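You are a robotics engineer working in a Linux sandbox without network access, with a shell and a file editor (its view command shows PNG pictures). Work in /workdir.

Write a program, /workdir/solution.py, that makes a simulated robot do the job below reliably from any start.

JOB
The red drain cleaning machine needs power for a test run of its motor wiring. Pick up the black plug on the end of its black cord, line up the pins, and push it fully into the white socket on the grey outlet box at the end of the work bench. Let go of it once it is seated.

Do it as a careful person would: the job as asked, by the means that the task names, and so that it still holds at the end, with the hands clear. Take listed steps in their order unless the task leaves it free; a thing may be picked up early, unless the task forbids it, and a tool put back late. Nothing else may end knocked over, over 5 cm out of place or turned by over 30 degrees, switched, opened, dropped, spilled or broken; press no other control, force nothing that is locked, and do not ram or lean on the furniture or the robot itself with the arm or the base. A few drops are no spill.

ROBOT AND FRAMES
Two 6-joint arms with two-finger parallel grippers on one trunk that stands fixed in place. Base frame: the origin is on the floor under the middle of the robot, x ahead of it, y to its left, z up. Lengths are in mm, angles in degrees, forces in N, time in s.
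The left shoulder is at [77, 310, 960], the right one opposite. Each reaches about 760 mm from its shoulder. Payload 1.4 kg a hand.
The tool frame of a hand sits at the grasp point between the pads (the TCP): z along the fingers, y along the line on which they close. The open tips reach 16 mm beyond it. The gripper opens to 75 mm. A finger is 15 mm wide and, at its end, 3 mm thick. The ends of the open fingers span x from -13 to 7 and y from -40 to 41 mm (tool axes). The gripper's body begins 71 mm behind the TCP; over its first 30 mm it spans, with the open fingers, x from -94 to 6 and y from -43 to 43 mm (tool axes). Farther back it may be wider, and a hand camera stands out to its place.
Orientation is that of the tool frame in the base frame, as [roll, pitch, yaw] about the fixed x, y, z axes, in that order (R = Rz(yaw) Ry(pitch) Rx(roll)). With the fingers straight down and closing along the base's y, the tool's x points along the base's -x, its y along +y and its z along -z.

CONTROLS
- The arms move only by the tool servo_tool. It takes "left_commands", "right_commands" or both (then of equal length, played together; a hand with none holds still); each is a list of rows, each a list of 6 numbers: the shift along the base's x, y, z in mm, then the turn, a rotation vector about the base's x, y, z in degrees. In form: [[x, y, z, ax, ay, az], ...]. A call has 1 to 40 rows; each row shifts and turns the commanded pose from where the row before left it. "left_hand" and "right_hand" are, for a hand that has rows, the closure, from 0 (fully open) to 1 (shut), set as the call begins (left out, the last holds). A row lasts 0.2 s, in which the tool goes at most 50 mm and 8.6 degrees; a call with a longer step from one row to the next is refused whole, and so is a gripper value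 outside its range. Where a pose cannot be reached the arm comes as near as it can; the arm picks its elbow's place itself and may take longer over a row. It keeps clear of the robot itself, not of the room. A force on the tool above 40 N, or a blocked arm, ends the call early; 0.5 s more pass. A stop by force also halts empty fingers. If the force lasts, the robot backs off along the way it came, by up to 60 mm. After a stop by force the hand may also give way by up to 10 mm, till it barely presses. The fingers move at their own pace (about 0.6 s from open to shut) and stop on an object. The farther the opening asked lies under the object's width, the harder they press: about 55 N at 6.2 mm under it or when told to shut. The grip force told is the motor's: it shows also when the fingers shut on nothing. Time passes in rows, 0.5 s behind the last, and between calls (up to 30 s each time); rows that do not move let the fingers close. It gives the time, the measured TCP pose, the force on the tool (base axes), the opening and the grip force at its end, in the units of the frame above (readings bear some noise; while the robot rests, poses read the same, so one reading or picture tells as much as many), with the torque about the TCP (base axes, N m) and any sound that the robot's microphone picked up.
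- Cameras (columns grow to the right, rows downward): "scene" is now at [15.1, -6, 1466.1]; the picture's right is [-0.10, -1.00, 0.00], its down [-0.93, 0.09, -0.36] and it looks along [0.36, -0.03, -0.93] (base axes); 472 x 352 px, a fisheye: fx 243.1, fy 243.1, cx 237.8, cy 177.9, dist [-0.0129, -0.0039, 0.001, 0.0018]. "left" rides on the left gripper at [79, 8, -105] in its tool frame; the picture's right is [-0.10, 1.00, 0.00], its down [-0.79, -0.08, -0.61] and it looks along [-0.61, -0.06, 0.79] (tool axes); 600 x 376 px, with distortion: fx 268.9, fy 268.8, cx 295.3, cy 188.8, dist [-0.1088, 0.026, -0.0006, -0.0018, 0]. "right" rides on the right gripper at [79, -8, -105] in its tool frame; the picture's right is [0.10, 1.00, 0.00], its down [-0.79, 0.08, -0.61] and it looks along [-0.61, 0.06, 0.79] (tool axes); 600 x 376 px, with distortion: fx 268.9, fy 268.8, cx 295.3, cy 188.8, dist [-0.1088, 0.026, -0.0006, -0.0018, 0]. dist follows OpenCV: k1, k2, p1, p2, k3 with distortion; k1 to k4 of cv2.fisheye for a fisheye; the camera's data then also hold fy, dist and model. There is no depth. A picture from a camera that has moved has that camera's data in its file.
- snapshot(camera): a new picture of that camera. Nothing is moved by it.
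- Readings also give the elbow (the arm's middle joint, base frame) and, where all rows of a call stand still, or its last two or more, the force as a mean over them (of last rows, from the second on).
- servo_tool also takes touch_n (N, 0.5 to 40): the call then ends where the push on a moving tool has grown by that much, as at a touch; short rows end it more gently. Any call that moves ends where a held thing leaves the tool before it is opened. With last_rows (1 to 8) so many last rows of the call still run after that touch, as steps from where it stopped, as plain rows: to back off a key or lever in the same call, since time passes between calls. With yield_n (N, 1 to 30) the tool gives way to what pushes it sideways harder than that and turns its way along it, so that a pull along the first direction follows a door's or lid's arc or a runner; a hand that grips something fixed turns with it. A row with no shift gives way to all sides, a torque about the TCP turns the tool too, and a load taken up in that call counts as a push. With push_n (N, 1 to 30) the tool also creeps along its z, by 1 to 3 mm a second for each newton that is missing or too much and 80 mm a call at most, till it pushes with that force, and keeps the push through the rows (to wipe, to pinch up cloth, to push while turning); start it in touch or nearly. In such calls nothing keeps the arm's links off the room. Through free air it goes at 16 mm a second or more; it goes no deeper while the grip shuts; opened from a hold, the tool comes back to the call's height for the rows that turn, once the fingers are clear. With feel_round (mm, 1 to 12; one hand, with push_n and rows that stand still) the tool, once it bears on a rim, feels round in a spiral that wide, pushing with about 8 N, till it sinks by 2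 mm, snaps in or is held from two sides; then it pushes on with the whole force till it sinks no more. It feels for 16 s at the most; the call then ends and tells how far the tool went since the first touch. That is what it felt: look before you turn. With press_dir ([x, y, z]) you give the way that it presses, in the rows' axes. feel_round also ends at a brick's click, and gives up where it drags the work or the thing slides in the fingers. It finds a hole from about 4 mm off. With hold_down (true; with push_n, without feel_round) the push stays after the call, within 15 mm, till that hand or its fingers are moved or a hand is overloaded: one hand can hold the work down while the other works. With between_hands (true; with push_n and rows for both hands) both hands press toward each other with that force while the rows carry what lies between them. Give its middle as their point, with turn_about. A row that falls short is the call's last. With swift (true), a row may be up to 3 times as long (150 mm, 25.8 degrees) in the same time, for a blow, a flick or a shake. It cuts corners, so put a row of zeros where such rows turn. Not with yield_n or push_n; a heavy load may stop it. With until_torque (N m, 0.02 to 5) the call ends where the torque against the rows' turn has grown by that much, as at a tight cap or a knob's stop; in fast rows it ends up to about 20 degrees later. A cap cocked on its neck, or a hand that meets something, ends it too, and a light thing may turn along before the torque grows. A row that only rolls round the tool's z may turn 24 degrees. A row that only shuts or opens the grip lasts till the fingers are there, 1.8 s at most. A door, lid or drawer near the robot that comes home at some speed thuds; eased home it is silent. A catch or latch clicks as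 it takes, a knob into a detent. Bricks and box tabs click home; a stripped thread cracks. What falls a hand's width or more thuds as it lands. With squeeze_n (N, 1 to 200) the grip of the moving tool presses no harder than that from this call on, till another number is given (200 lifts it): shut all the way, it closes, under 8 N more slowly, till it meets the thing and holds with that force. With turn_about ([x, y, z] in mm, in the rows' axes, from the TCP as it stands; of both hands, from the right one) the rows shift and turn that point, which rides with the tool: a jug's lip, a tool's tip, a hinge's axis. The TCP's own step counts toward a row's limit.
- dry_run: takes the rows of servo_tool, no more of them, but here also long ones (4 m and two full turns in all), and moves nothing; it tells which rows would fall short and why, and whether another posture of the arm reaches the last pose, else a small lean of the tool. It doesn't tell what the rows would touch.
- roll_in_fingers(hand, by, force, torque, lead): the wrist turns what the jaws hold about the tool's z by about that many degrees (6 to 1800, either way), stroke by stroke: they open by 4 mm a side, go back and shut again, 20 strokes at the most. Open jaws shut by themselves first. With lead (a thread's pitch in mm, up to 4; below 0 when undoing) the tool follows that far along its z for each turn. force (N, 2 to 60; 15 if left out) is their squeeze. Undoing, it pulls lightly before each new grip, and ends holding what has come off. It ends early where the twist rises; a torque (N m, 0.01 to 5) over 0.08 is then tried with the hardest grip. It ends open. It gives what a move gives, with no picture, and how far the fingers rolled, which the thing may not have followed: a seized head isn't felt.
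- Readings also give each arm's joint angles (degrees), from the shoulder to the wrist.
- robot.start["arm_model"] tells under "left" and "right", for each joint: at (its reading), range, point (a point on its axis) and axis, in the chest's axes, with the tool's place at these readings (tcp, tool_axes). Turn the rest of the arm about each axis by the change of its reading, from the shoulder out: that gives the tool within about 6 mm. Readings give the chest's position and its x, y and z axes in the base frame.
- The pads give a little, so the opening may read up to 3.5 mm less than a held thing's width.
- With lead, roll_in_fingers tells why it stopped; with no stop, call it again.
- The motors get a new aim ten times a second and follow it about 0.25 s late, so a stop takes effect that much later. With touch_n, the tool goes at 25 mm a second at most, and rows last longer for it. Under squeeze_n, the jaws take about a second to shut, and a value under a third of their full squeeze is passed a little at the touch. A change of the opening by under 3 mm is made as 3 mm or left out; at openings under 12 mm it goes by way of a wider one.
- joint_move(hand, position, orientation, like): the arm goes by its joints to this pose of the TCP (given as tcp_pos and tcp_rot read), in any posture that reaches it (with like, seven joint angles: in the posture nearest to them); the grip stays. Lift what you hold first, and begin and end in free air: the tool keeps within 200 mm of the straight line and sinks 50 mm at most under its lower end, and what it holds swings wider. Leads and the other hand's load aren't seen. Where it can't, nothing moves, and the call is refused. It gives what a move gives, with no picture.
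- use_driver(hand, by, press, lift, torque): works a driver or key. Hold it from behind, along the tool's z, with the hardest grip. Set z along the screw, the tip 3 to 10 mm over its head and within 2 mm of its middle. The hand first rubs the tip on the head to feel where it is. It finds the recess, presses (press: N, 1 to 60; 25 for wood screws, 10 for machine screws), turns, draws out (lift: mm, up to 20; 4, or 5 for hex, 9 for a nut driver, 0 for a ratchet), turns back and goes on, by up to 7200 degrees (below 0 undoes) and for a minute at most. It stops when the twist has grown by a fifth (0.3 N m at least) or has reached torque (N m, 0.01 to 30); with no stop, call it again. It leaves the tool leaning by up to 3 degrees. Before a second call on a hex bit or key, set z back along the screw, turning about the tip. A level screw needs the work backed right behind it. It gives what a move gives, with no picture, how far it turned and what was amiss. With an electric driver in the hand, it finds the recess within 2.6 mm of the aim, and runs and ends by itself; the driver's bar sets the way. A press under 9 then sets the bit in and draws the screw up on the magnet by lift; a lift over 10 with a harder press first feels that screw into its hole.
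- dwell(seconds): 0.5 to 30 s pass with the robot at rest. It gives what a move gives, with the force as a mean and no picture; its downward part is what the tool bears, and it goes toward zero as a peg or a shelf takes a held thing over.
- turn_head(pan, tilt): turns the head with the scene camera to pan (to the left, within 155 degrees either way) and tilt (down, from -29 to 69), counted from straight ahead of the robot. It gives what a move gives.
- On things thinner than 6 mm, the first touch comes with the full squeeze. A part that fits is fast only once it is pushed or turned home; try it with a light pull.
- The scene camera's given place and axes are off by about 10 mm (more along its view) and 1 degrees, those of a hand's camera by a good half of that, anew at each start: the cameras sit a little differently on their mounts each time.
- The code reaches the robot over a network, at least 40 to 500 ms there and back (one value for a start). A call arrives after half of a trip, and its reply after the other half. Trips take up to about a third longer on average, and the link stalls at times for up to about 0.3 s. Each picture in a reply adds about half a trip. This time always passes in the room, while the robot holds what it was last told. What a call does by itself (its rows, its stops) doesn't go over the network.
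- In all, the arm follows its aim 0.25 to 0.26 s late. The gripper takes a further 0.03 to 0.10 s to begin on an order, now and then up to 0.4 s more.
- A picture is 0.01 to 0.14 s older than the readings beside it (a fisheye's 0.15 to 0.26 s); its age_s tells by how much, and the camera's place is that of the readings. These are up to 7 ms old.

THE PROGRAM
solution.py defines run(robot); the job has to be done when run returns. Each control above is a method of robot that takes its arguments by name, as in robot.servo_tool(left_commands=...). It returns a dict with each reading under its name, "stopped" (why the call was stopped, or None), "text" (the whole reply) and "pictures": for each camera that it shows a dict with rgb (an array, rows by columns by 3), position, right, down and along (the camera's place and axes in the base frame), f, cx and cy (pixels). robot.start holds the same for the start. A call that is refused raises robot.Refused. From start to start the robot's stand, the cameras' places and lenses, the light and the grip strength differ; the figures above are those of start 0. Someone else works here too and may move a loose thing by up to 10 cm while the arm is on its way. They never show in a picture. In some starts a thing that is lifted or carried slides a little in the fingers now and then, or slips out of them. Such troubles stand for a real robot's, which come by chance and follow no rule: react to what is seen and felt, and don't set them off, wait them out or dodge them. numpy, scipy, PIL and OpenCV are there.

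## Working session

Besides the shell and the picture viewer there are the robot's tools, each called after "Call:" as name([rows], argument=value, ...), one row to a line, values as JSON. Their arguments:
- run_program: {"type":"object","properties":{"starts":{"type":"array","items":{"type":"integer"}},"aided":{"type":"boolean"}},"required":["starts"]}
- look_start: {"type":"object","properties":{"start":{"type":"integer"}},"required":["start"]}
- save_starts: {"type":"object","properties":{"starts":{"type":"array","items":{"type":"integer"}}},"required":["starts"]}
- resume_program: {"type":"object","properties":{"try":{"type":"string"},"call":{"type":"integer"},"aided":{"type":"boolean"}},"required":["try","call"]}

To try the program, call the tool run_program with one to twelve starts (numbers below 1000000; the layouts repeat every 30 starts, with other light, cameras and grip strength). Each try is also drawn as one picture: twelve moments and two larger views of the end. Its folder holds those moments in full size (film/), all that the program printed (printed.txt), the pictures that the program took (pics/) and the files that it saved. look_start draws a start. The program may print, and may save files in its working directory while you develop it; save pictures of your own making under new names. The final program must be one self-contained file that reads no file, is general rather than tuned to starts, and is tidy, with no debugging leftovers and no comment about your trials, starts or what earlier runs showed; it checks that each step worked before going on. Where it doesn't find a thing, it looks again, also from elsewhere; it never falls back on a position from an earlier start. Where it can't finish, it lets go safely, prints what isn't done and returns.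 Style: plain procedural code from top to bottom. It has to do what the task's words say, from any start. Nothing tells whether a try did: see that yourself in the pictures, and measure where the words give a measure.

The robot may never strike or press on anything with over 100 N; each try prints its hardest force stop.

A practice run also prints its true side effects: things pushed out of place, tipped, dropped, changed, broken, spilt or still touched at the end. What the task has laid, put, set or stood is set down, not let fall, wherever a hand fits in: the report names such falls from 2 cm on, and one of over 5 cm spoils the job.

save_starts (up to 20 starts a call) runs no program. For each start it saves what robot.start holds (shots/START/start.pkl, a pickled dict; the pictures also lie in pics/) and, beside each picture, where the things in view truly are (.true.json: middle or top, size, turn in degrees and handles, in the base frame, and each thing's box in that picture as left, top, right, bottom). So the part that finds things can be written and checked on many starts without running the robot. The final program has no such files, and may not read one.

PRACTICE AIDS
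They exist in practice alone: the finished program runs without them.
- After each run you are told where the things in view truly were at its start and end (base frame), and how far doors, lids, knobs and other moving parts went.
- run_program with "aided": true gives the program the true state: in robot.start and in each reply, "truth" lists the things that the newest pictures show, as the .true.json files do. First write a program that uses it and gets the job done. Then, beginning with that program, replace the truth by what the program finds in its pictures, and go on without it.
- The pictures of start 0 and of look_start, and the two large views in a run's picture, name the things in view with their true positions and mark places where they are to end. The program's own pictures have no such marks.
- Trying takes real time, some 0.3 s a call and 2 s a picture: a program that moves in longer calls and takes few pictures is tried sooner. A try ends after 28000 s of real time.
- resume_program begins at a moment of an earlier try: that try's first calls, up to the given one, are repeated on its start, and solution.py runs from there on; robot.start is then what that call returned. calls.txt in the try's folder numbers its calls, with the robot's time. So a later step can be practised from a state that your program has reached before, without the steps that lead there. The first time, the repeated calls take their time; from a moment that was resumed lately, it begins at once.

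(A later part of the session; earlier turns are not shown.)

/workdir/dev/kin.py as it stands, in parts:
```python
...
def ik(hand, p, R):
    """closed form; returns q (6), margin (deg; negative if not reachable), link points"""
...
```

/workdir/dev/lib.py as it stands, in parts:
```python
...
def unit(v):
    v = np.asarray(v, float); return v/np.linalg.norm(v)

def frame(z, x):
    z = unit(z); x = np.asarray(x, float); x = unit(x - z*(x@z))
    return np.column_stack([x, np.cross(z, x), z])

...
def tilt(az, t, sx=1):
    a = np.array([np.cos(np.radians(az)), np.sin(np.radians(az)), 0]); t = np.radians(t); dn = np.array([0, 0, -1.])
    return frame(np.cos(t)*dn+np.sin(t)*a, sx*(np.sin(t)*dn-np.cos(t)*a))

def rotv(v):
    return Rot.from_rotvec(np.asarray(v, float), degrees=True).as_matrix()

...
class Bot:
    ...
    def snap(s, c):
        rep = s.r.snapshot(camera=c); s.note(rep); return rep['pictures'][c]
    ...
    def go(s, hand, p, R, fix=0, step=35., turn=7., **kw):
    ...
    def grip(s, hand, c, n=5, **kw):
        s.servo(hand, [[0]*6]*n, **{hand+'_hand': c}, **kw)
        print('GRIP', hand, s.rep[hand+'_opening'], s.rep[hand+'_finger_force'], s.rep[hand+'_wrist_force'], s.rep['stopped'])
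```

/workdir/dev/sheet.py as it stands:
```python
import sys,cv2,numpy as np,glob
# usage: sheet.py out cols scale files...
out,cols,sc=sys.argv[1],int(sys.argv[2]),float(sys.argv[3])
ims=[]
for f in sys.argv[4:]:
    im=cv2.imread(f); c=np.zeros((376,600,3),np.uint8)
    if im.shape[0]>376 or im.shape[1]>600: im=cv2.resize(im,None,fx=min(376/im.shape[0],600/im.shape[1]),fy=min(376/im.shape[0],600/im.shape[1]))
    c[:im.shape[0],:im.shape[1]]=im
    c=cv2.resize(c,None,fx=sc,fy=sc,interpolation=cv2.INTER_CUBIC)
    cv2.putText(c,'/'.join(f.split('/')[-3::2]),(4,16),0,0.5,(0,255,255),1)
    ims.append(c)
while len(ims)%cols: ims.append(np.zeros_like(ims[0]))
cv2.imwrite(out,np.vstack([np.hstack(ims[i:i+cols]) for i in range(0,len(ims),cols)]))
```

View /workdir/pics/a.png

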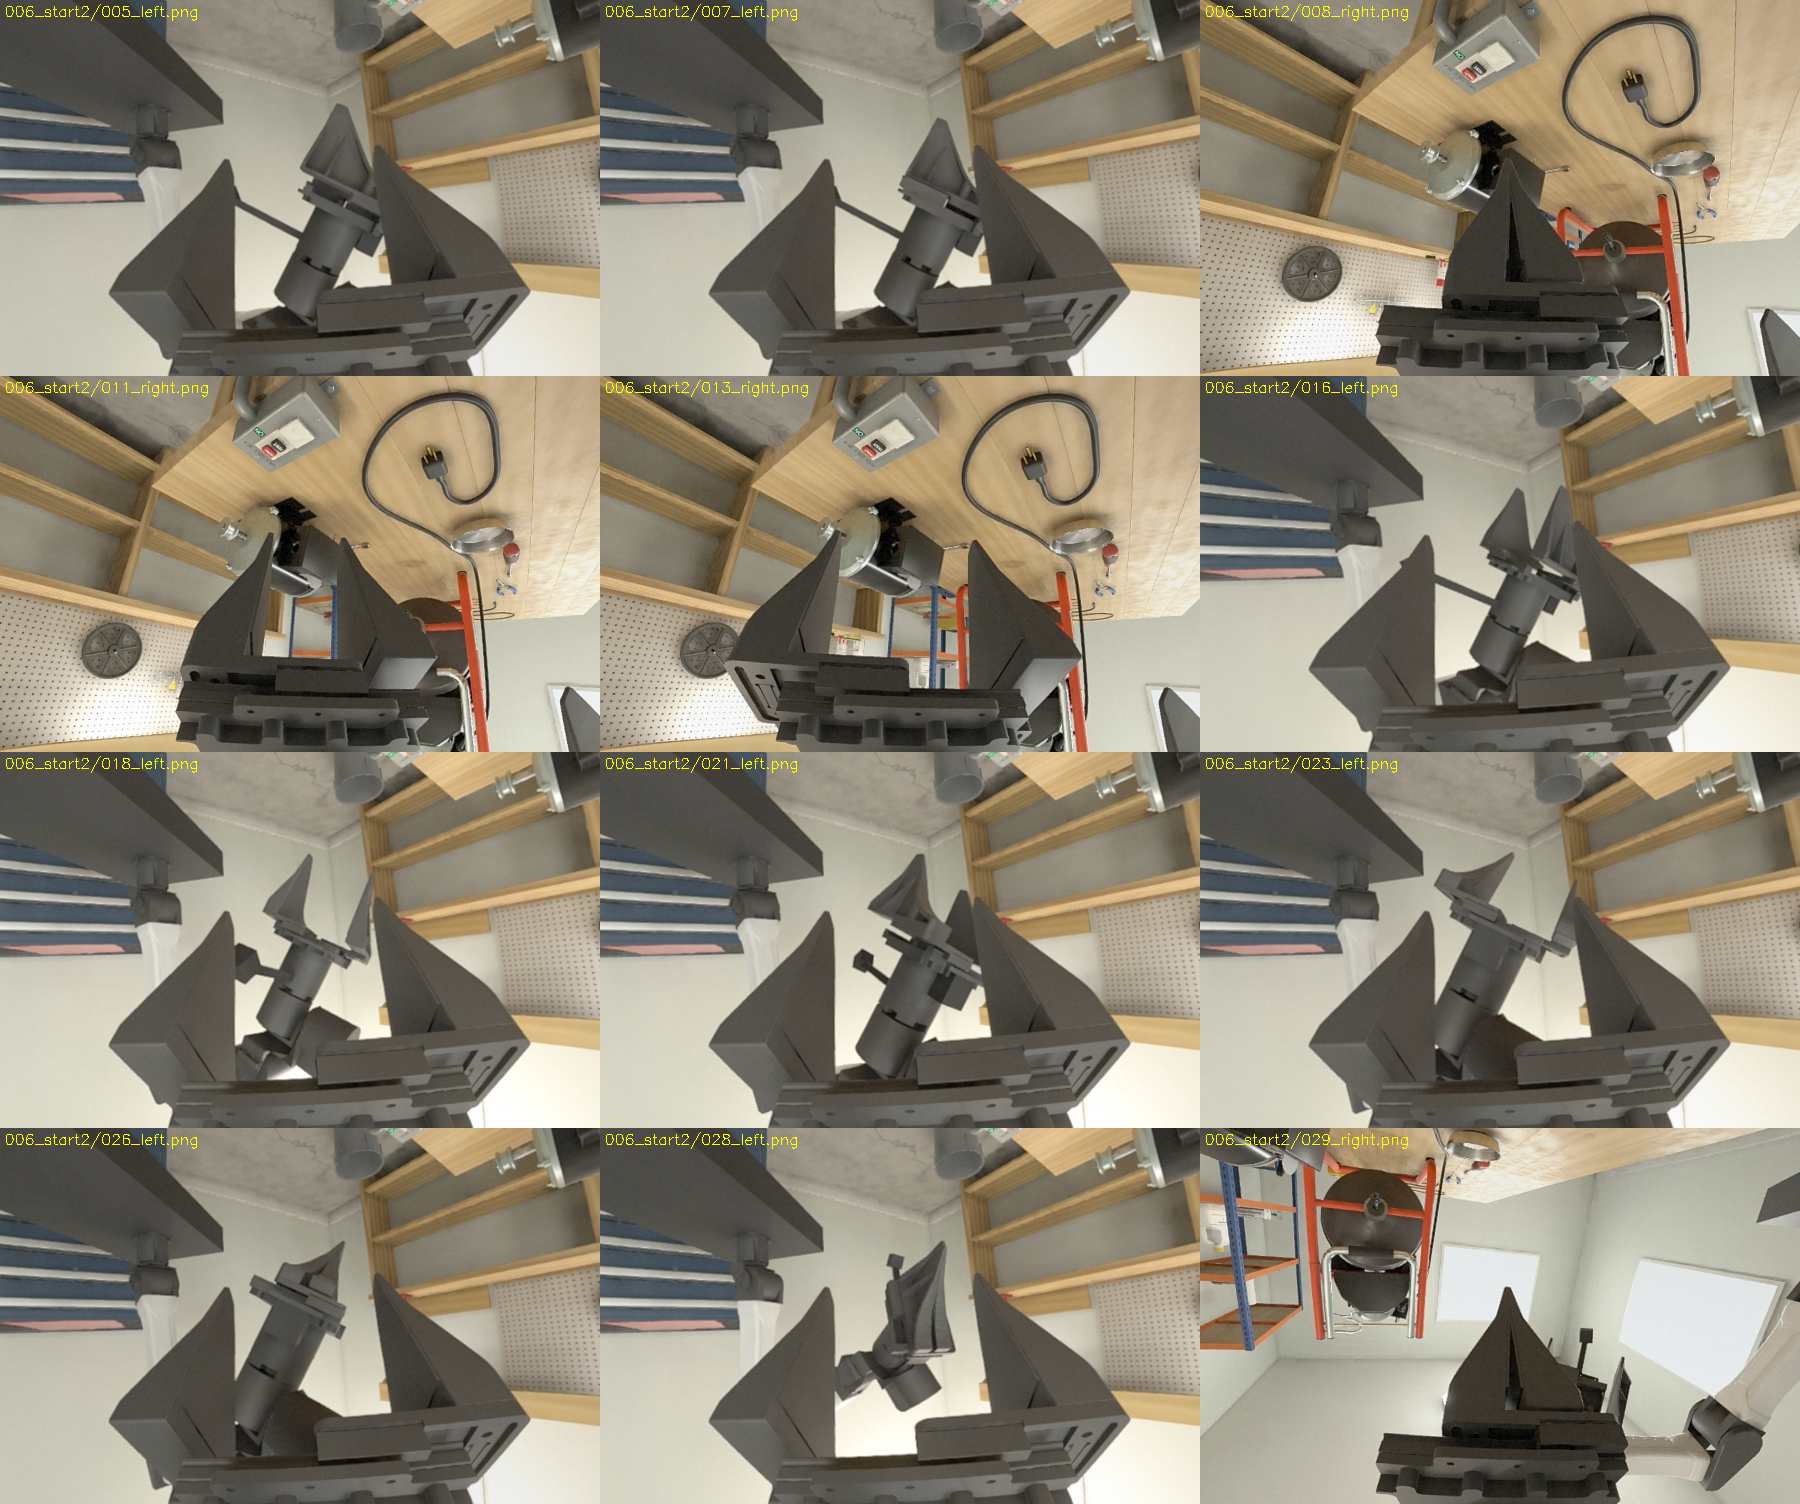

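```bash
cd /workdir; cat > dev/cam.py <<'EOF'
import json
def load_pic(path):
    d = json.load(open(path.replace('.png', '.json')))
    for k in ('position', 'right', 'down', 'along', 'dist'): d[k] = np.array(d[k], float)
    d['rgb'] = cv2.imread(path)[:, :, ::-1].copy()
    return d
def cam_R(pic):
    return Rot.from_matrix(np.column_stack([pic['right'], pic['down'], pic['along']])).as_matrix()
def proj_c(pic, X):
    X = np.asarray(X, float)
    x, y = X[..., 0]/X[..., 2], X[..., 1]/X[..., 2]
    k = pic['dist']; r2 = x*x+y*y
    if pic['model'] == 'fisheye':
        r = np.sqrt(r2)+1e-12; t = np.arctan2(np.hypot(X[..., 0], X[..., 1]), X[..., 2])
        s = t*(1+k[0]*t**2+k[1]*t**4+k[2]*t**6+k[3]*t**8)/r*np.sign(X[..., 2])
        xd, yd = x*s, y*s
    else:
        s = 1+k[0]*r2+k[1]*r2**2+k[4]*r2**3
        xd = x*s+2*k[2]*x*y+k[3]*(r2+2*x*x); yd = y*s+k[2]*(r2+2*y*y)+2*k[3]*x*y
    return np.stack([pic['f']*xd+pic['cx'], pic['fy']*yd+pic['cy']], -1)
def proj(pic, P):
    return proj_c(pic, (np.asarray(P, float)-pic['position'])@cam_R(pic))
def rays_c(pic, uv):
    uv = np.asarray(uv, np.float64).reshape(-1, 1, 2)
    K = np.array([[pic['f'], 0, pic['cx']], [0, pic['fy'], pic['cy']], [0, 0, 1]])
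    if pic['model'] == 'fisheye': n = cv2.fisheye.undistortPoints(uv, K, pic['dist'])
    else: n = cv2.undistortPointsIter(uv, K, pic['dist'], None, None, (3, 30, 1e-7))
    n = n.reshape(-1, 2); v = np.column_stack([n, np.ones(len(n))])
    return v/np.linalg.norm(v, axis=1, keepdims=True)
def rays(pic, uv):
    return rays_c(pic, uv)@cam_R(pic).T
EOF
cat > /tmp/k.py <<'EOF'
for f in ('lib','kin','cam'): exec(open(f'dev/{f}.py').read())
def rect(f,R,p,ax,off):
    pic=load_pic('runs/006_start2/pics/'+f)
    a,b=np.meshgrid(np.arange(-140,140,.4),np.arange(-220,50,.4))
    T=np.zeros(a.shape+(3,)); T[...,ax]=a; T[...,2]=b; T[...,1-ax]=off
    uv=proj(pic,T@R.T+p).astype(np.float32)
    im=cv2.remap(pic['rgb'][:,:,::-1],uv[...,0],uv[...,1],cv2.INTER_CUBIC)
    im=(255*(im/255.)**0.6).astype(np.uint8)
    for v in range(-140,140,20): cv2.line(im,(int((v+140)/.4),0),(int((v+140)/.4),2000),(0,0,255) if v==0 else (0,200,200),1); cv2.putText(im,str(v),(int((v+140)/.4),12),0,.4,(255,0,0))
    for v in range(-220,50,20): cv2.line(im,(0,int((v+220)/.4)),(2000,int((v+220)/.4)),(0,0,255) if v==0 else (0,200,200),1); cv2.putText(im,str(v),(0,int((v+220)/.4)),0,.4,(255,0,0))
    return im
p=np.array([420,-120,1002.4])
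a=rect('007_left.png',tilt(0,30),p,0,5)
b=rect('023_left.png',tilt(0,30)@rotv([0,0,-90]),p-[0,0,6],1,-20)
c=rect('005_left.png',tilt(0,30),p,0,40)
cv2.imwrite('pics/a.png',np.hstack([a,b,c]))
EOF
python3 /tmp/k.py
```

```text
(no output)
```

View /workdir/pics/a.png

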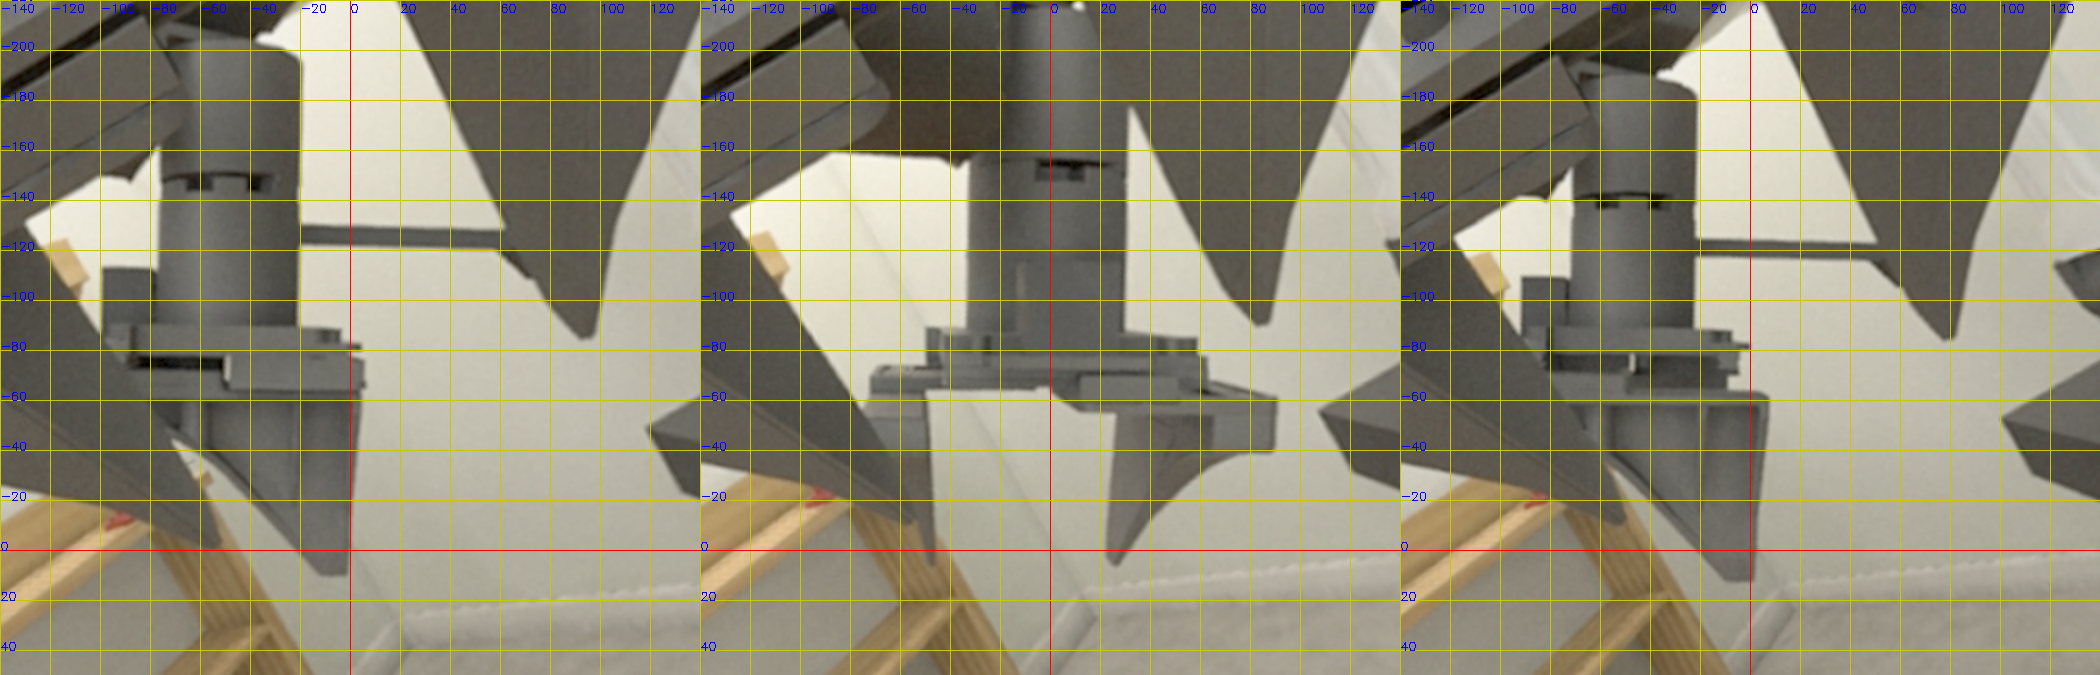

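```bash
cd /workdir; cat > /tmp/k.py <<'EOF'
for f in ('lib','kin','cam'): exec(open(f'dev/{f}.py').read())
np.set_printoptions(precision=0,suppress=True,linewidth=200)
Z=unit([-1,-1,0]);G=np.array([0,0,-1.]);A=np.cross(G,Z)
def gR(al,th,sx):
    al,th=np.radians([al,th]); n=np.cos(al)*G-np.sin(al)*A
    return frame(np.cos(th)*Z+np.sin(th)*n, sx*(np.sin(th)*Z-np.cos(th)*n))
for L,P in enumerate([(641,82,772),(535,117,772),(570,82,772),(605,118,772)]):
    P=np.array(P,float)
    for d in (25,):
        print('layout',L,'d',d,'theta',np.arange(70,150,10))
        for al in (0,10,20,30,40,50):
            o=[]
            for sx in (1,-1):
                o.append([ik('left',P-Z*d-8*gR(al,th,sx)[:,2],gR(al,th,sx))[1] for th in range(70,150,10)])
            print(al,np.array(o[0]),np.array(o[1]))
EOF
python3 /tmp/k.py
```

```text
layout 0 d 25 theta [ 70  80  90 100 110 120 130 140]
0 [-81. -70. -59. -49. -40. -31. -23. -16.] [-60. -49. -40. -32. -25. -19. -15. -12.]
10 [-65. -53. -41. -30. -20. -11.  -4.   2.] [-41. -30. -20. -12.  -6.  -3.  -1.  -0.]
20 [-50. -36. -23. -11.  -1.   8.  14.  18.] [-22. -10.  -1.   7.   9.  11.  12.  11.]
30 [-36. -20.  -5.   7.  17.  25.  30.  33.] [-5.  0.  5.  8. 10. 12. 13. 13.]
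40 [-22.  -5.  10.  23.  33.  40.  45.  45.] [-5.  2.  6.  9. 12. 14. 15. 15.]
50 [-10.   8.  23.  36.  46.  46.  45.  44.] [-3.  4.  9. 12. 14. 16. 17. 17.]
layout 1 d 25 theta [ 70  80  90 100 110 120 130 140]
0 [-26. -15.  -4.   6.  16.  24.  31.  38.] [-5.  3.  6.  9. 11. 13. 14. 15.]
10 [-11.   2.  14.  26.  36.  44.  51.  43.] [-4.  1.  5.  8. 11. 13. 15. 15.]
20 [ 4. 19. 32. 45. 54. 52. 50. 46.] [-6. -0.  5.  8. 11. 13. 15. 16.]
30 [18. 34. 49. 56. 53. 51. 49. 48.] [-7. -0.  5.  9. 12. 14. 16. 17.]
40 [30. 49. 59. 55. 51. 49. 47. 46.] [-7.  0.  6. 10. 13. 15. 17. 18.]
50 [40. 49. 56. 52. 49. 45. 40. 36.] [-5.  2.  8. 12. 15. 17. 19. 20.]
layout 2 d 25 theta [ 70  80  90 100 110 120 130 140]
0 [-46. -35. -25. -16.  -7.   0.   7.  13.] [-26. -16.  -8.  -0.   5.   9.  12.  14.]
10 [-30. -18.  -6.   4.  13.  21.  27.  31.] [-6.  3.  7. 10. 13. 14. 16. 16.]
20 [-15.  -1.  12.  23.  33.  40.  45.  45.] [-3.  3.  7. 10. 13. 15. 16. 17.]
30 [-0. 15. 29. 41. 51. 49. 47. 46.] [-3.  3.  7. 11. 13. 16. 17. 18.]
40 [13. 30. 45. 52. 49. 47. 45. 44.] [-3.  4.  8. 12. 15. 17. 18. 19.]
50 [25. 43. 53. 49. 46. 44. 43. 42.] [-1.  6. 10. 14. 16. 18. 20. 20.]
layout 3 d 25 theta [ 70  80  90 100 110 120 130 140]
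0 [-61. -49. -38. -27. -16.  -7.   2.   9.] [-38. -27. -17.  -8.  -0.   5.   9.   8.]
10 [-46. -32. -20.  -8.   3.  12.  20.  27.] [-20.  -8.   2.   5.   7.   9.   9.   9.]
20 [-31. -16.  -2.  11.  22.  31.  38.  43.] [-8. -2.  2.  5.  8.  9. 10. 10.]
30 [-18.  -1.  15.  28.  39.  48.  52.  52.] [-9. -3.  2.  6.  9. 10. 11. 12.]
40 [-5. 13. 30. 43. 53. 51. 49. 49.] [-9. -2.  4.  7. 10. 12. 13. 14.]
50 [ 7. 26. 42. 53. 50. 48. 46. 45.] [-7.  1.  6. 10. 13. 15. 16. 16.]
```

```bash
cd /workdir; cat > dev/coll.py <<'EOF'
from scipy.spatial import cKDTree
def hand_points(w, s=3.):
    P = []
    for z in np.arange(-55, 16.1, s):
        t = (16-z)/71
        for x in np.linspace(-6-72*t, 6+4*t, int(12+76*t)//int(s)+2):
            th = 3+14*t+20*t**3
            for y in np.linspace(0, th, int(th//s)+2):
                P += [(x, w/2+y, z), (x, -w/2-y, z)]
    yb = max(52, w/2+45)
    P += [(x, y, z) for x in np.arange(-94, 9, 6.) for y in np.linspace(-yb, yb, 20) for z in (-55, -65, -75, -85)]
    P += [(-44+29*np.cos(a), 29*np.sin(a), z) for a in np.linspace(0, 6.28, 24) for z in np.arange(-200, -85, 8.)]
    P += [(x, y, z) for x in (-94, -80) for y in (-22, 0, 22) for z in (-90, -100, -110)]
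    P += [(x, 0, -120) for x in np.arange(-15, 79, 6.)]
    P += [(87+x, y, -114+z) for x in (-14, 0, 14) for y in (-20, 0, 20) for z in (-14, 0, 14)]
    return np.array(P)
# plug frame: X = A (a-face), Y = G (ground), Z = pins ; A = G x Z
PA, PG, PZ = np.eye(3)
def grip_R(n, th, sx):
    th = np.radians(th)
    return frame(np.cos(th)*PZ+np.sin(th)*n, sx*(np.sin(th)*PZ-np.cos(th)*n))
def left_rel(d, al, th, sx, depth=6):
    n = np.cos(np.radians(al))*PG-np.sin(np.radians(al))*PA
    R = grip_R(n, th, sx); return -d*PZ-(16-depth)*R[:, 2], R
def right_rel(kind, th):
    R = grip_R(-PA if kind == 'a' else -PG, th, -1 if kind == 'c-' else 1)
    return -4*PZ-4*R[:, 2], R
EOF
cat > /tmp/k.py <<'EOF'
for f in ('lib','kin','cam','coll'): exec(open(f'dev/{f}.py').read())
np.set_printoptions(precision=0,suppress=True,linewidth=200)
HL=hand_points(10)
for kind in ('a','c+','c-'):
  HR=hand_points(45 if kind=='a' else 50)
  for th in (55,70):
    p,R=right_rel(kind,th); tr=cKDTree(np.vstack([HR@R.T+p-k*R[:,2] for k in (0,20,40)]))
    for sx in (1,-1):
      for d in (27,40,60,80):
        print(kind,th,'sxL',sx,'d',d,*[ (al,np.array([tr.query(HL@left_rel(d,al,t,sx)[1].T+left_rel(d,al,t,sx)[0])[0].min() for t in (70,90,110,125)])) for al in (-30,0,25)])
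EOF
python3 /tmp/k.py | sed 's/array//g'
```

```text
a 55 sxL 1 d 27 (-30, ([0., 0., 0., 0.])) (0, ([0., 0., 0., 0.])) (25, ([0., 0., 0., 0.]))
a 55 sxL 1 d 40 (-30, ([0., 0., 0., 0.])) (0, ([0., 0., 0., 0.])) (25, ([0., 0., 0., 0.]))
a 55 sxL 1 d 60 (-30, ([0., 0., 0., 0.])) (0, ([0., 0., 0., 0.])) (25, ([0., 0., 0., 0.]))
a 55 sxL 1 d 80 (-30, ([0., 0., 0., 0.])) (0, ([0., 0., 0., 0.])) (25, ([0., 0., 0., 0.]))
a 55 sxL -1 d 27 (-30, ([0., 0., 0., 0.])) (0, ([0., 0., 0., 0.])) (25, ([0., 0., 0., 0.]))
a 55 sxL -1 d 40 (-30, ([0., 0., 0., 0.])) (0, ([0., 0., 0., 0.])) (25, ([0., 0., 0., 0.]))
a 55 sxL -1 d 60 (-30, ([0., 0., 0., 0.])) (0, ([0., 0., 0., 0.])) (25, ([0., 0., 0., 0.]))
a 55 sxL -1 d 80 (-30, ([1., 0., 0., 0.])) (0, ([0., 0., 0., 0.])) (25, ([0., 0., 0., 0.]))
a 70 sxL 1 d 27 (-30, ([1., 0., 0., 0.])) (0, ([0., 0., 0., 0.])) (25, ([0., 0., 0., 0.]))
a 70 sxL 1 d 40 (-30, ([0., 1., 0., 0.])) (0, ([0., 0., 0., 0.])) (25, ([0., 0., 0., 0.]))
a 70 sxL 1 d 60 (-30, ([4., 5., 1., 0.])) (0, ([0., 0., 0., 0.])) (25, ([0., 0., 0., 0.]))
a 70 sxL 1 d 80 (-30, ([10., 13.,  9.,  2.])) (0, ([0., 0., 0., 0.])) (25, ([0., 0., 0., 0.]))
a 70 sxL -1 d 27 (-30, ([0., 0., 0., 0.])) (0, ([0., 0., 0., 0.])) (25, ([0., 0., 0., 0.]))
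a 70 sxL -1 d 40 (-30, ([0., 0., 0., 0.])) (0, ([0., 0., 0., 0.])) (25, ([0., 0., 0., 0.]))
a 70 sxL -1 d 60 (-30, ([3., 0., 0., 0.])) (0, ([0., 0., 0., 0.])) (25, ([0., 0., 0., 0.]))
a 70 sxL -1 d 80 (-30, ([11.,  3.,  0.,  0.])) (0, ([0., 0., 0., 0.])) (25, ([0., 0., 0., 0.]))
c+ 55 sxL 1 d 27 (-30, ([1., 3., 0., 1.])) (0, ([12., 13., 12., 10.])) (25, ([5., 4., 2., 1.]))
c+ 55 sxL 1 d 40 (-30, ([4., 4., 2., 0.])) (0, ([13., 14., 13., 11.])) (25, ([5., 6., 4., 1.]))
c+ 55 sxL 1 d 60 (-30, ([1., 6., 4., 2.])) (0, ([ 9., 15., 14., 12.])) (25, ([2., 8., 6., 4.]))
c+ 55 sxL 1 d 80 (-30, ([1., 5., 7., 4.])) (0, ([ 2.,  8., 10., 11.])) (25, ([1., 5., 8., 6.]))
c+ 55 sxL -1 d 27 (-30, ([3., 1., 1., 1.])) (0, ([13., 13., 11.,  9.])) (25, ([5., 3., 1., 2.]))
c+ 55 sxL -1 d 40 (-30, ([4., 1., 0., 1.])) (0, ([14., 13.,  9.,  7.])) (25, ([6., 2., 1., 1.]))
c+ 55 sxL -1 d 60 (-30, ([7., 3., 0., 0.])) (0, ([14., 14.,  7.,  2.])) (25, ([9., 5., 1., 1.]))
c+ 55 sxL -1 d 80 (-30, ([6., 5., 0., 0.])) (0, ([8., 9., 9., 1.])) (25, ([6., 6., 1., 0.]))
c+ 70 sxL 1 d 27 (-30, ([7., 4., 1., 1.])) (0, ([15., 14., 12., 10.])) (25, ([8., 6., 3., 1.]))
c+ 70 sxL 1 d 40 (-30, ([10.,  8.,  5.,  1.])) (0, ([16., 15., 14., 12.])) (25, ([12., 10.,  7.,  2.]))
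c+ 70 sxL 1 d 60 (-30, ([16., 15., 12.,  8.])) (0, ([18., 17., 17., 17.])) (25, ([17., 16., 13., 10.]))
c+ 70 sxL 1 d 80 (-30, ([21., 21., 19., 16.])) (0, ([22., 21., 20., 20.])) (25, ([21., 21., 20., 18.]))
c+ 70 sxL -1 d 27 (-30, ([3., 1., 0., 1.])) (0, ([14., 13., 11.,  9.])) (25, ([5., 3., 2., 1.]))
c+ 70 sxL -1 d 40 (-30, ([7., 1., 1., 0.])) (0, ([16., 13., 10.,  6.])) (25, ([9., 3., 1., 1.]))
c+ 70 sxL -1 d 60 (-30, ([13.,  7.,  1.,  0.])) (0, ([18., 17.,  7.,  2.])) (25, ([15.,  9.,  1.,  0.]))
c+ 70 sxL -1 d 80 (-30, ([20., 15.,  1.,  0.])) (0, ([22., 20., 10.,  0.])) (25, ([21., 17.,  0.,  0.]))
c- 55 sxL 1 d 27 (-30, ([15., 12.,  5.,  1.])) (0, ([17., 17., 15., 11.])) (25, ([16., 13.,  7.,  2.]))
c- 55 sxL 1 d 40 (-30, ([22., 21., 16.,  7.])) (0, ([22., 22., 22., 16.])) (25, ([22., 21., 17.,  8.]))
c- 55 sxL 1 d 60 (-30, ([34., 34., 31., 22.])) (0, ([35., 34., 35., 31.])) (25, ([34., 34., 32., 23.]))
c- 55 sxL 1 d 80 (-30, ([34., 47., 47., 36.])) (0, ([44., 49., 49., 47.])) (25, ([36., 47., 47., 38.]))
c- 55 sxL -1 d 27 (-30, ([5., 1., 1., 0.])) (0, ([16., 13., 11.,  9.])) (25, ([7., 3., 1., 1.]))
c- 55 sxL -1 d 40 (-30, ([14.,  2.,  1.,  0.])) (0, ([22., 14.,  9.,  7.])) (25, ([16.,  3.,  0.,  1.]))
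c- 55 sxL -1 d 60 (-30, ([30., 14.,  0.,  1.])) (0, ([34., 24.,  7.,  2.])) (25, ([31., 15.,  1.,  1.]))
c- 55 sxL -1 d 80 (-30, ([45., 28.,  2.,  0.])) (0, ([48., 37., 13.,  1.])) (25, ([46., 29.,  3.,  0.]))
c- 70 sxL 1 d 27 (-30, ([16., 12.,  3.,  1.])) (0, ([18., 18., 14., 10.])) (25, ([17., 13.,  5.,  1.]))
c- 70 sxL 1 d 40 (-30, ([25., 23., 15.,  5.])) (0, ([25., 25., 22., 15.])) (25, ([25., 24., 16.,  6.]))
c- 70 sxL 1 d 60 (-30, ([41., 41., 33., 21.])) (0, ([41., 41., 39., 29.])) (25, ([41., 41., 34., 22.]))
c- 70 sxL 1 d 80 (-30, ([57., 58., 51., 37.])) (0, ([58., 58., 57., 44.])) (25, ([58., 58., 52., 38.]))
c- 70 sxL -1 d 27 (-30, ([4., 1., 1., 1.])) (0, ([15., 13., 11.,  9.])) (25, ([6., 3., 2., 1.]))
c- 70 sxL -1 d 40 (-30, ([12.,  2.,  1.,  0.])) (0, ([21., 14., 10.,  6.])) (25, ([14.,  4.,  1.,  0.]))
c- 70 sxL -1 d 60 (-30, ([30., 12.,  0.,  0.])) (0, ([37., 23.,  7.,  0.])) (25, ([31., 13.,  1.,  1.]))
c- 70 sxL -1 d 80 (-30, ([48., 26.,  2.,  0.])) (0, ([54., 35., 12.,  0.])) (25, ([49., 27.,  2.,  0.]))
```

```bash
cd /workdir; cat > /tmp/k.py <<'EOF'
for f in ('lib','kin','cam'): exec(open(f'dev/{f}.py').read())
def rect(f,P,z=765):
    pic=load_pic(f)
    a,b=np.meshgrid(np.arange(400,-400,-1.),np.arange(400,-350,-1.))
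    T=np.stack([P[0]+b,P[1]+a,0*a+z],-1)
    uv=proj(pic,T).astype(np.float32)
    im=cv2.remap(pic['rgb'][:,:,::-1],uv[...,0],uv[...,1],cv2.INTER_CUBIC)
    for v in range(-400,400,50):
        cv2.line(im,(400-v,0),(400-v,2000),(0,0,255) if v==0 else (0,200,200),1); cv2.putText(im,str(v),(400-v,12),0,.4,(255,0,0))
        cv2.line(im,(0,400-v),(2000,400-v),(0,0,255) if v==0 else (0,200,200),1); cv2.putText(im,str(v),(0,400-v),0,.4,(255,0,0))
    return im
cv2.imwrite('pics/a.png',np.hstack([rect('shots/0/pics/000_scene.png',(641,82)),rect('runs/006_start2/pics/011_right.png',(570,82))]))
EOF
python3 /tmp/k.py
```

```text
(no output)
```

View /workdir/pics/a.png

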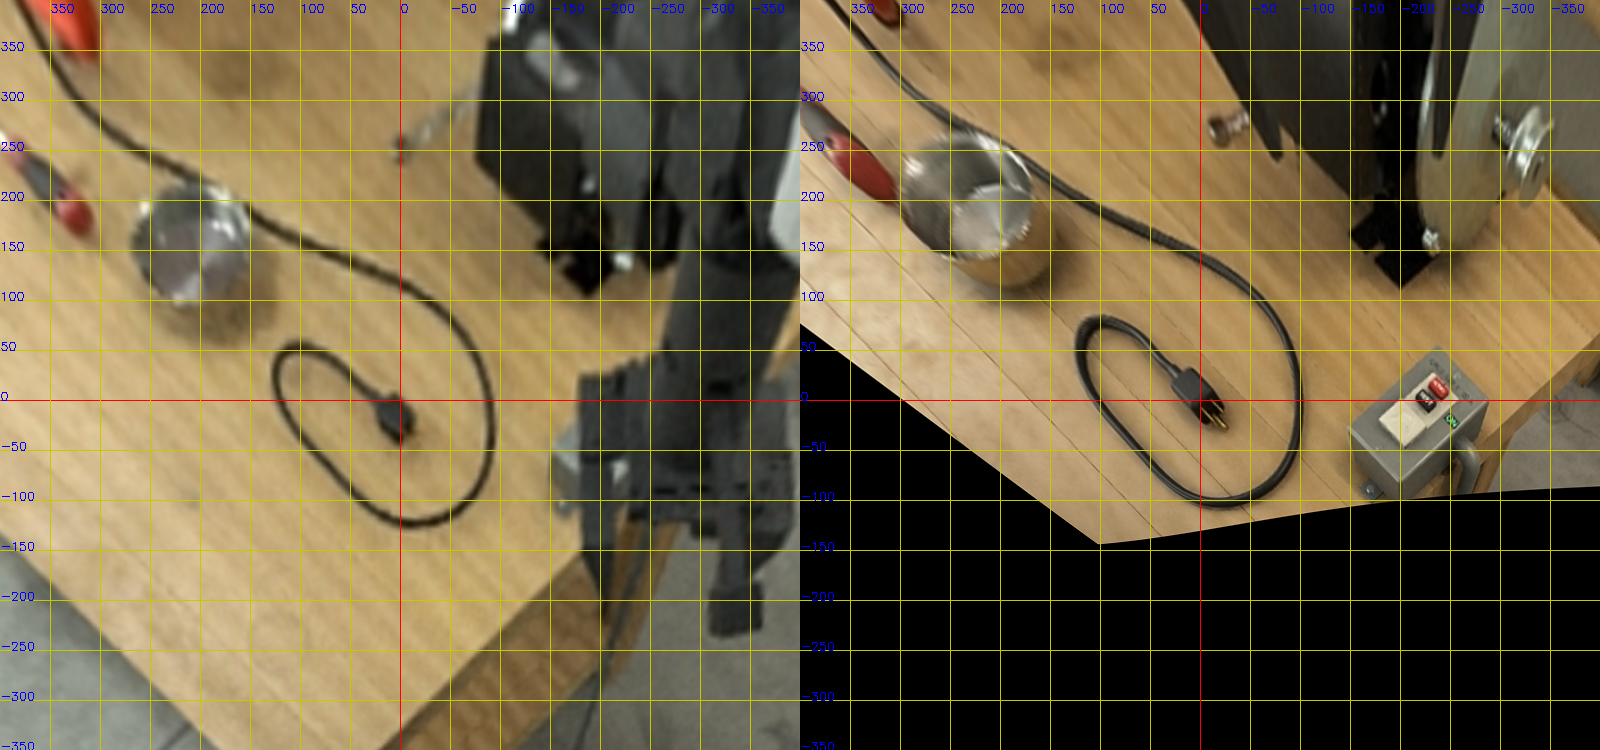

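```bash
cd /workdir; cat > dev/e4.py <<'EOF'
def cam_at(eye, look, xdir=(0, 0, -1)):
    a = unit(np.asarray(look, float)-eye); F = frame(a, xdir)
    R = F@rotv([0, 37.6, 0])
    return np.asarray(eye, float)-R@np.array([79, 0, -105.]), R
def run(robot):
    b = Bot(robot)
    P = np.array(b.truth['machine plug']['centre']); O = np.array(b.truth['bench outlet']['centre'])
    def say(tag): t = b.truth['machine plug']; print(tag, t)
    robot.turn_head(pan=5, tilt=52)
    b.go('right', [430, -130, 930], tilt(40, 45))
    C = P+[45, 126, -7]
    R = tilt(-15, 36)
    tip = lambda p: p-R@np.array([0, 0, 14.])
    b.go('left', tip(C+[-40, 0, 150]), R, left_hand=0.4)
    b.go('left', tip(C+[0, 0, 40]), R, fix=2); b.snap('left')
    b.go('left', tip(C+[0, 0, 15]), R, fix=2); b.snap('left')
    b.go('left', tip(C+[0, 0, -25]), R, step=5, touch_n=6); b.snap('left'); print(b.rep['text'])
    b.grip('left', 1.0); b.snap('left'); b.snap('right'); say('gripped')
    p = b.cmd['left'][0]
    for h, dx in ((50, -20), (100, -40), (150, -60), (200, -80), (250, -100)):
        b.go('left', p+[dx, dx*0.6, h], R, step=15); b.snap('right'); b.snap('scene'); say(h)
    robot.dwell(seconds=3); b.snap('right'); say('rest')
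    p = b.cmd['left'][0]
    b.go('left', p, tilt(-45, 36), step=15); b.snap('right'); b.snap('scene'); say('yaw')
    b.go('left', p+[-20, -40, -20], tilt(-45, 15), step=15); b.snap('right'); b.snap('scene'); b.snap('left'); say('pitch')
EOF
cat dev/lib.py dev/kin.py dev/e4.py > solution.py
```

```text
(no output)
```

Call:
run_program(starts=[0], aided=true)

```text
start 0: the program ran to its end; ended at 32 s after 40 calls; force stops 0; side effects: none; picture: runs/007_start0/film.png
truly, at the start (base frame, mm): machine plug middle [641.0, 82.0, 772.0], turned 135.0 degrees; bench outlet middle [585.0, -129.0, 806.0], turned -135.0 degrees; outlet test button middle [605.0, -149.0, 808.0], slid to -0.0 (shut 0.0, open 2.0); outlet reset button middle [616.0, -160.0, 808.0], slid to -0.0 (shut 0.0, open 2.0)
truly, at the end (base frame, mm): machine plug middle [641.0, 82.0, 772.0], turned 135.0 degrees; bench outlet middle [585.0, -129.0, 806.0], turned -135.0 degrees; outlet test button middle [605.0, -149.0, 808.0], slid to -0.0 (shut 0.0, open 2.0); outlet reset button middle [616.0, -160.0, 808.0], slid to -0.0 (shut 0.0, open 2.0); machine cord middle [826.0, 236.0, 846.0]; new motor box cover middle [801.0, -52.0, 862.0], turned -135.0 degrees; new motor cord locknut middle [780.0, -106.0, 859.0], turned to 0.0 degrees (shut 0.0, open 3.0); new motor direction switch middle [830.0, -73.0, 909.0], turned to -0.0 degrees (shut -24.0, open 24.0); steel parts dish middle [792.0, 276.0, 777.0], turned -135.0 degrees; new motor pulley middle [785.0, -226.0, 835.0], turned to 0.0 degrees (shut 0.0, open 360.0)
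truly, parts that move: outlet test button slides from 0 (shut) to 2 (open) mm: -0 at the start, -0 to -0 on the way, -0 at the end; outlet reset button slides from 0 (shut) to 2 (open) mm: -0 at the start, -0 to -0 on the way, -0 at the end; new motor pulley turns from 0 (shut) to 360 (open) degrees: 0 at the start, 0 to 0 on the way, 0 at the end; new motor hose barb turns from 0 (shut) to 3 (open) degrees: -0 at the start, -0 to -0 on the way, -0 at the end; new motor cord locknut turns from 0 (shut) to 3 (open) degrees: 0 at the start, 0 to 0 on the way, 0 at the end; new motor direction switch turns from -24 (shut) to 24 (open) degrees: -0 at the start, -0 to -0 on the way, -0 at the end
angles: [20.8, 4.0, 0.0, 120.5, 12.5, 77.0, -13.7]
right_elbow: [96.0, -285.9, 1222.9]
left joints allow a turn about the tool's z of: [110.0, -120.0]
chest position: [-0.3, -0.1, 959.9]
chest axes: [[1.0, 0.0, 0.0], [0.0, 1.0, 0.0], [0.0, 0.0, 1.0]]
head pan, tilt: [5.0, 52.0]
stopped in row 2 (left hand): the force on the tool changed by as much as was asked; the commanded pose now lies on the row's line, as far along as the tool got
GRIP left 0.0 42.3 [-8.7, 0.7, 0.4] None
gripped {'name': 'machine plug', 'centre': [641.0, 82.0, 772.0], 'size': [30.0, 24.0, 52.0], 'yaw': 135.0, 'tilt': 90, 'foot_top_z': [760.0, 784.0]}
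GO left [657. 198. 841.] margin 12 err [ 2.6  1.8 -5.3] [-0.1  0.1  0. ] None [7.1, -0.9, -0.8] 0.0
50 {'name': 'machine plug', 'centre': [641.0, 82.0, 772.0], 'size': [30.0, 24.0, 52.0], 'yaw': 135.0, 'tilt': 90, 'foot_top_z': [760.0, 784.0]}
GO left [637. 186. 891.] margin 15 err [ 4.3  2.5 -5.9] [-0.2  0.  -0. ] None [6.4, 0.1, -0.1] 0.0
100 {'name': 'machine plug', 'centre': [641.0, 82.0, 772.0], 'size': [30.0, 24.0, 52.0], 'yaw': 135.0, 'tilt': 90, 'foot_top_z': [760.0, 784.0]}
GO left [617. 174. 941.] margin 14 err [  2.    2.1 -12.4] [ 0.1  0.9 -0. ] None [-0.2, 1.2, -2.7] 0.0
150 {'name': 'machine plug', 'centre': [641.0, 82.0, 772.0], 'size': [30.0, 24.0, 52.0], 'yaw': 135.0, 'tilt': 90, 'foot_top_z': [760.0, 784.0]}
GO left [597. 162. 991.] margin 9 err [  3.5   1.4 -10.2] [-0.   0.6 -0. ] None [3.9, 0.4, -1.4] 0.0
200 {'name': 'machine plug', 'centre': [641.0, 82.0, 772.0], 'size': [30.0, 24.0, 52.0], 'yaw': 135.0, 'tilt': 90, 'foot_top_z': [760.0, 784.0]}
GO left [ 577.  150. 1041.] margin 2 err [3.5 0.4 6.3] [-0.5 -1.2 -0. ] None [-6.4, 2.4, -3.3] 0.0
250 {'name': 'machine plug', 'centre': [641.0, 82.0, 772.0], 'size': [30.0, 24.0, 52.0], 'yaw': 135.0, 'tilt': 90, 'foot_top_z': [760.0, 784.0]}
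rest {'name': 'machine plug', 'centre': [641.0, 82.0, 772.0], 'size': [30.0, 24.0, 52.0], 'yaw': 135.0, 'tilt': 90, 'foot_top_z': [760.0, 784.0]}
GO left [ 577.  150. 1041.] margin -4 err [0.6 0.3 0.5] [ 0.1 -0.4  9.4] None [1.8, -0.7, -2.0] 0.0
yaw {'name': 'machine plug', 'centre': [641.0, 82.0, 772.0], 'size': [30.0, 24.0, 52.0], 'yaw': 135.0, 'tilt': 90, 'foot_top_z': [760.0, 784.0]}
GO left [ 557.  110. 1021.] margin -32 err [21.  40.2 16.6] [-13.4 -16.1   9.4] None [3.4, -0.6, 0.9] 0.0
pitch {'name': 'machine plug', 'centre': [641.0, 82.0, 772.0], 'size': [30.0, 24.0, 52.0], 'yaw': 135.0, 'tilt': 90, 'foot_top_z': [760.0, 784.0]}
```

```bash
cd /workdir; head -8 runs/007_start0/printed.txt; python3 dev/sheet.py pics/a.png 3 1 $(ls runs/007_start0/pics/*.png | grep -v 000_ | head -6)
```

```text
GO right [ 430. -130.  930.] margin 54 err [-0.3 -0.5  0.6] [-0.3  0.3 -0.3] None [1.3, 1.1, 0.4] 74.9
GO left [638. 210. 926.] margin 10 err [-0.5  1.2  5.3] [-0.1 -0.6 -0.3] None [3.7, -0.9, 1.0] 45.0
GO left [678. 210. 816.] margin 5 err [-0.5  0.5 -6.6] [ 0.1  0.4 -0. ] None [1.9, -0.5, -1.4] 45.0
GO left [678. 210. 791.] margin 7 err [-0.6 -1.1  0.1] [-0.1  0.  -0.2] None [-13.9, 1.8, 0.2] 45.0
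GO left [678. 210. 751.] margin 8 err [-1.  -0.6 39.9] [-0.1  0.2 -0.2] stopped in row 2 (left hand): the force on the tool changed by as much as was asked; the commanded pose now lies on the row's line, as far along as the tool got [-8.7, 1.7, -0.3] 45.0
clock: 14.9
left_tcp_pos: [677.1, 209.5, 791.2]
left_tcp_rot: [-179.8, 35.8, 164.9]
```

View /workdir/pics/a.png

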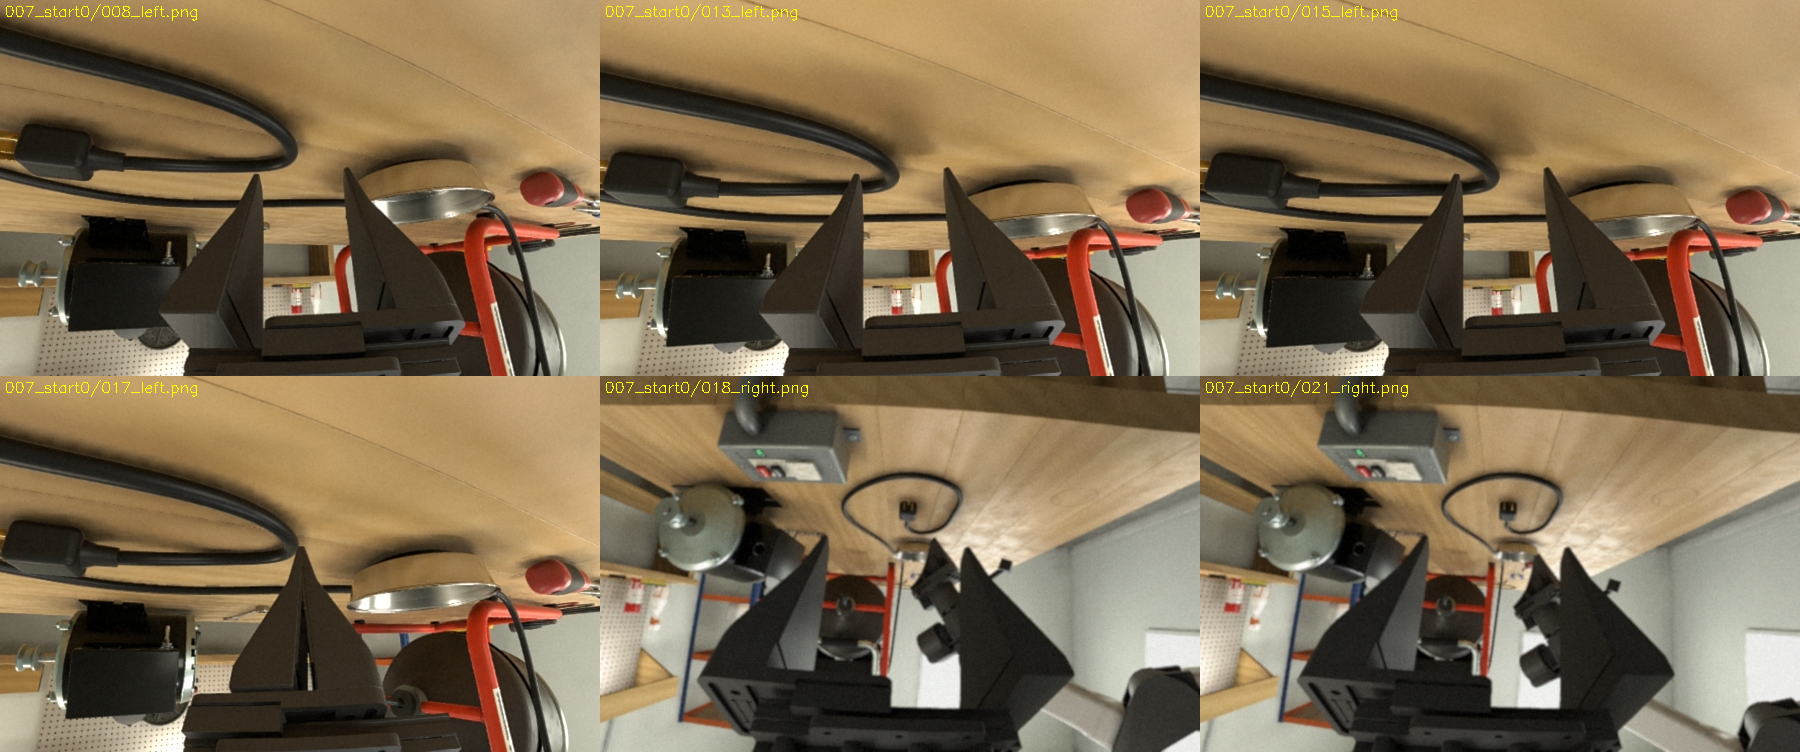

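```bash
cd /workdir; python3 - <<'EOF'
s=open('dev/e4.py').read()
a=s.index("    C = P+"); 
s=s[:a]+'''    C = P+[35, 120, -7]
    R = tilt(-12, 40)
    tip = lambda p: p-R@np.array([0, 0, 14.])
    b.go('left', tip(C+[-40, 0, 150]), R, left_hand=0.4)
    b.go('left', tip(C+[0, 0, 40]), R); b.snap('left')
    for h in (15, 5, -5, -10, -15, -20, -25):
        b.go('left', tip(C+[0, 0, h]), R, step=5)
    b.snap('left')
    b.grip('left', 1.0); b.snap('left'); b.snap('right'); say('gripped')
    p = b.cmd['left'][0]
    for h, dx in ((70, -20), (120, -40), (170, -60), (220, -90), (270, -120)):
        b.go('left', p+[dx, dx*0.6, h], R, step=15); b.snap('right'); b.snap('scene'); say(h)
    robot.dwell(seconds=3); b.snap('right'); say('rest')
    p = b.cmd['left'][0]
    b.go('left', p, tilt(-45, 50), step=15); b.snap('right'); b.snap('scene'); say('yaw')
    b.go('left', p+[-20, -40, 0], tilt(-45, 80), step=15); b.snap('right'); b.snap('scene'); b.snap('left'); say('pitch')
'''
open('dev/e4.py','w').write(s)
EOF
cat dev/lib.py dev/kin.py dev/e4.py > solution.py
```

```text
(no output)
```

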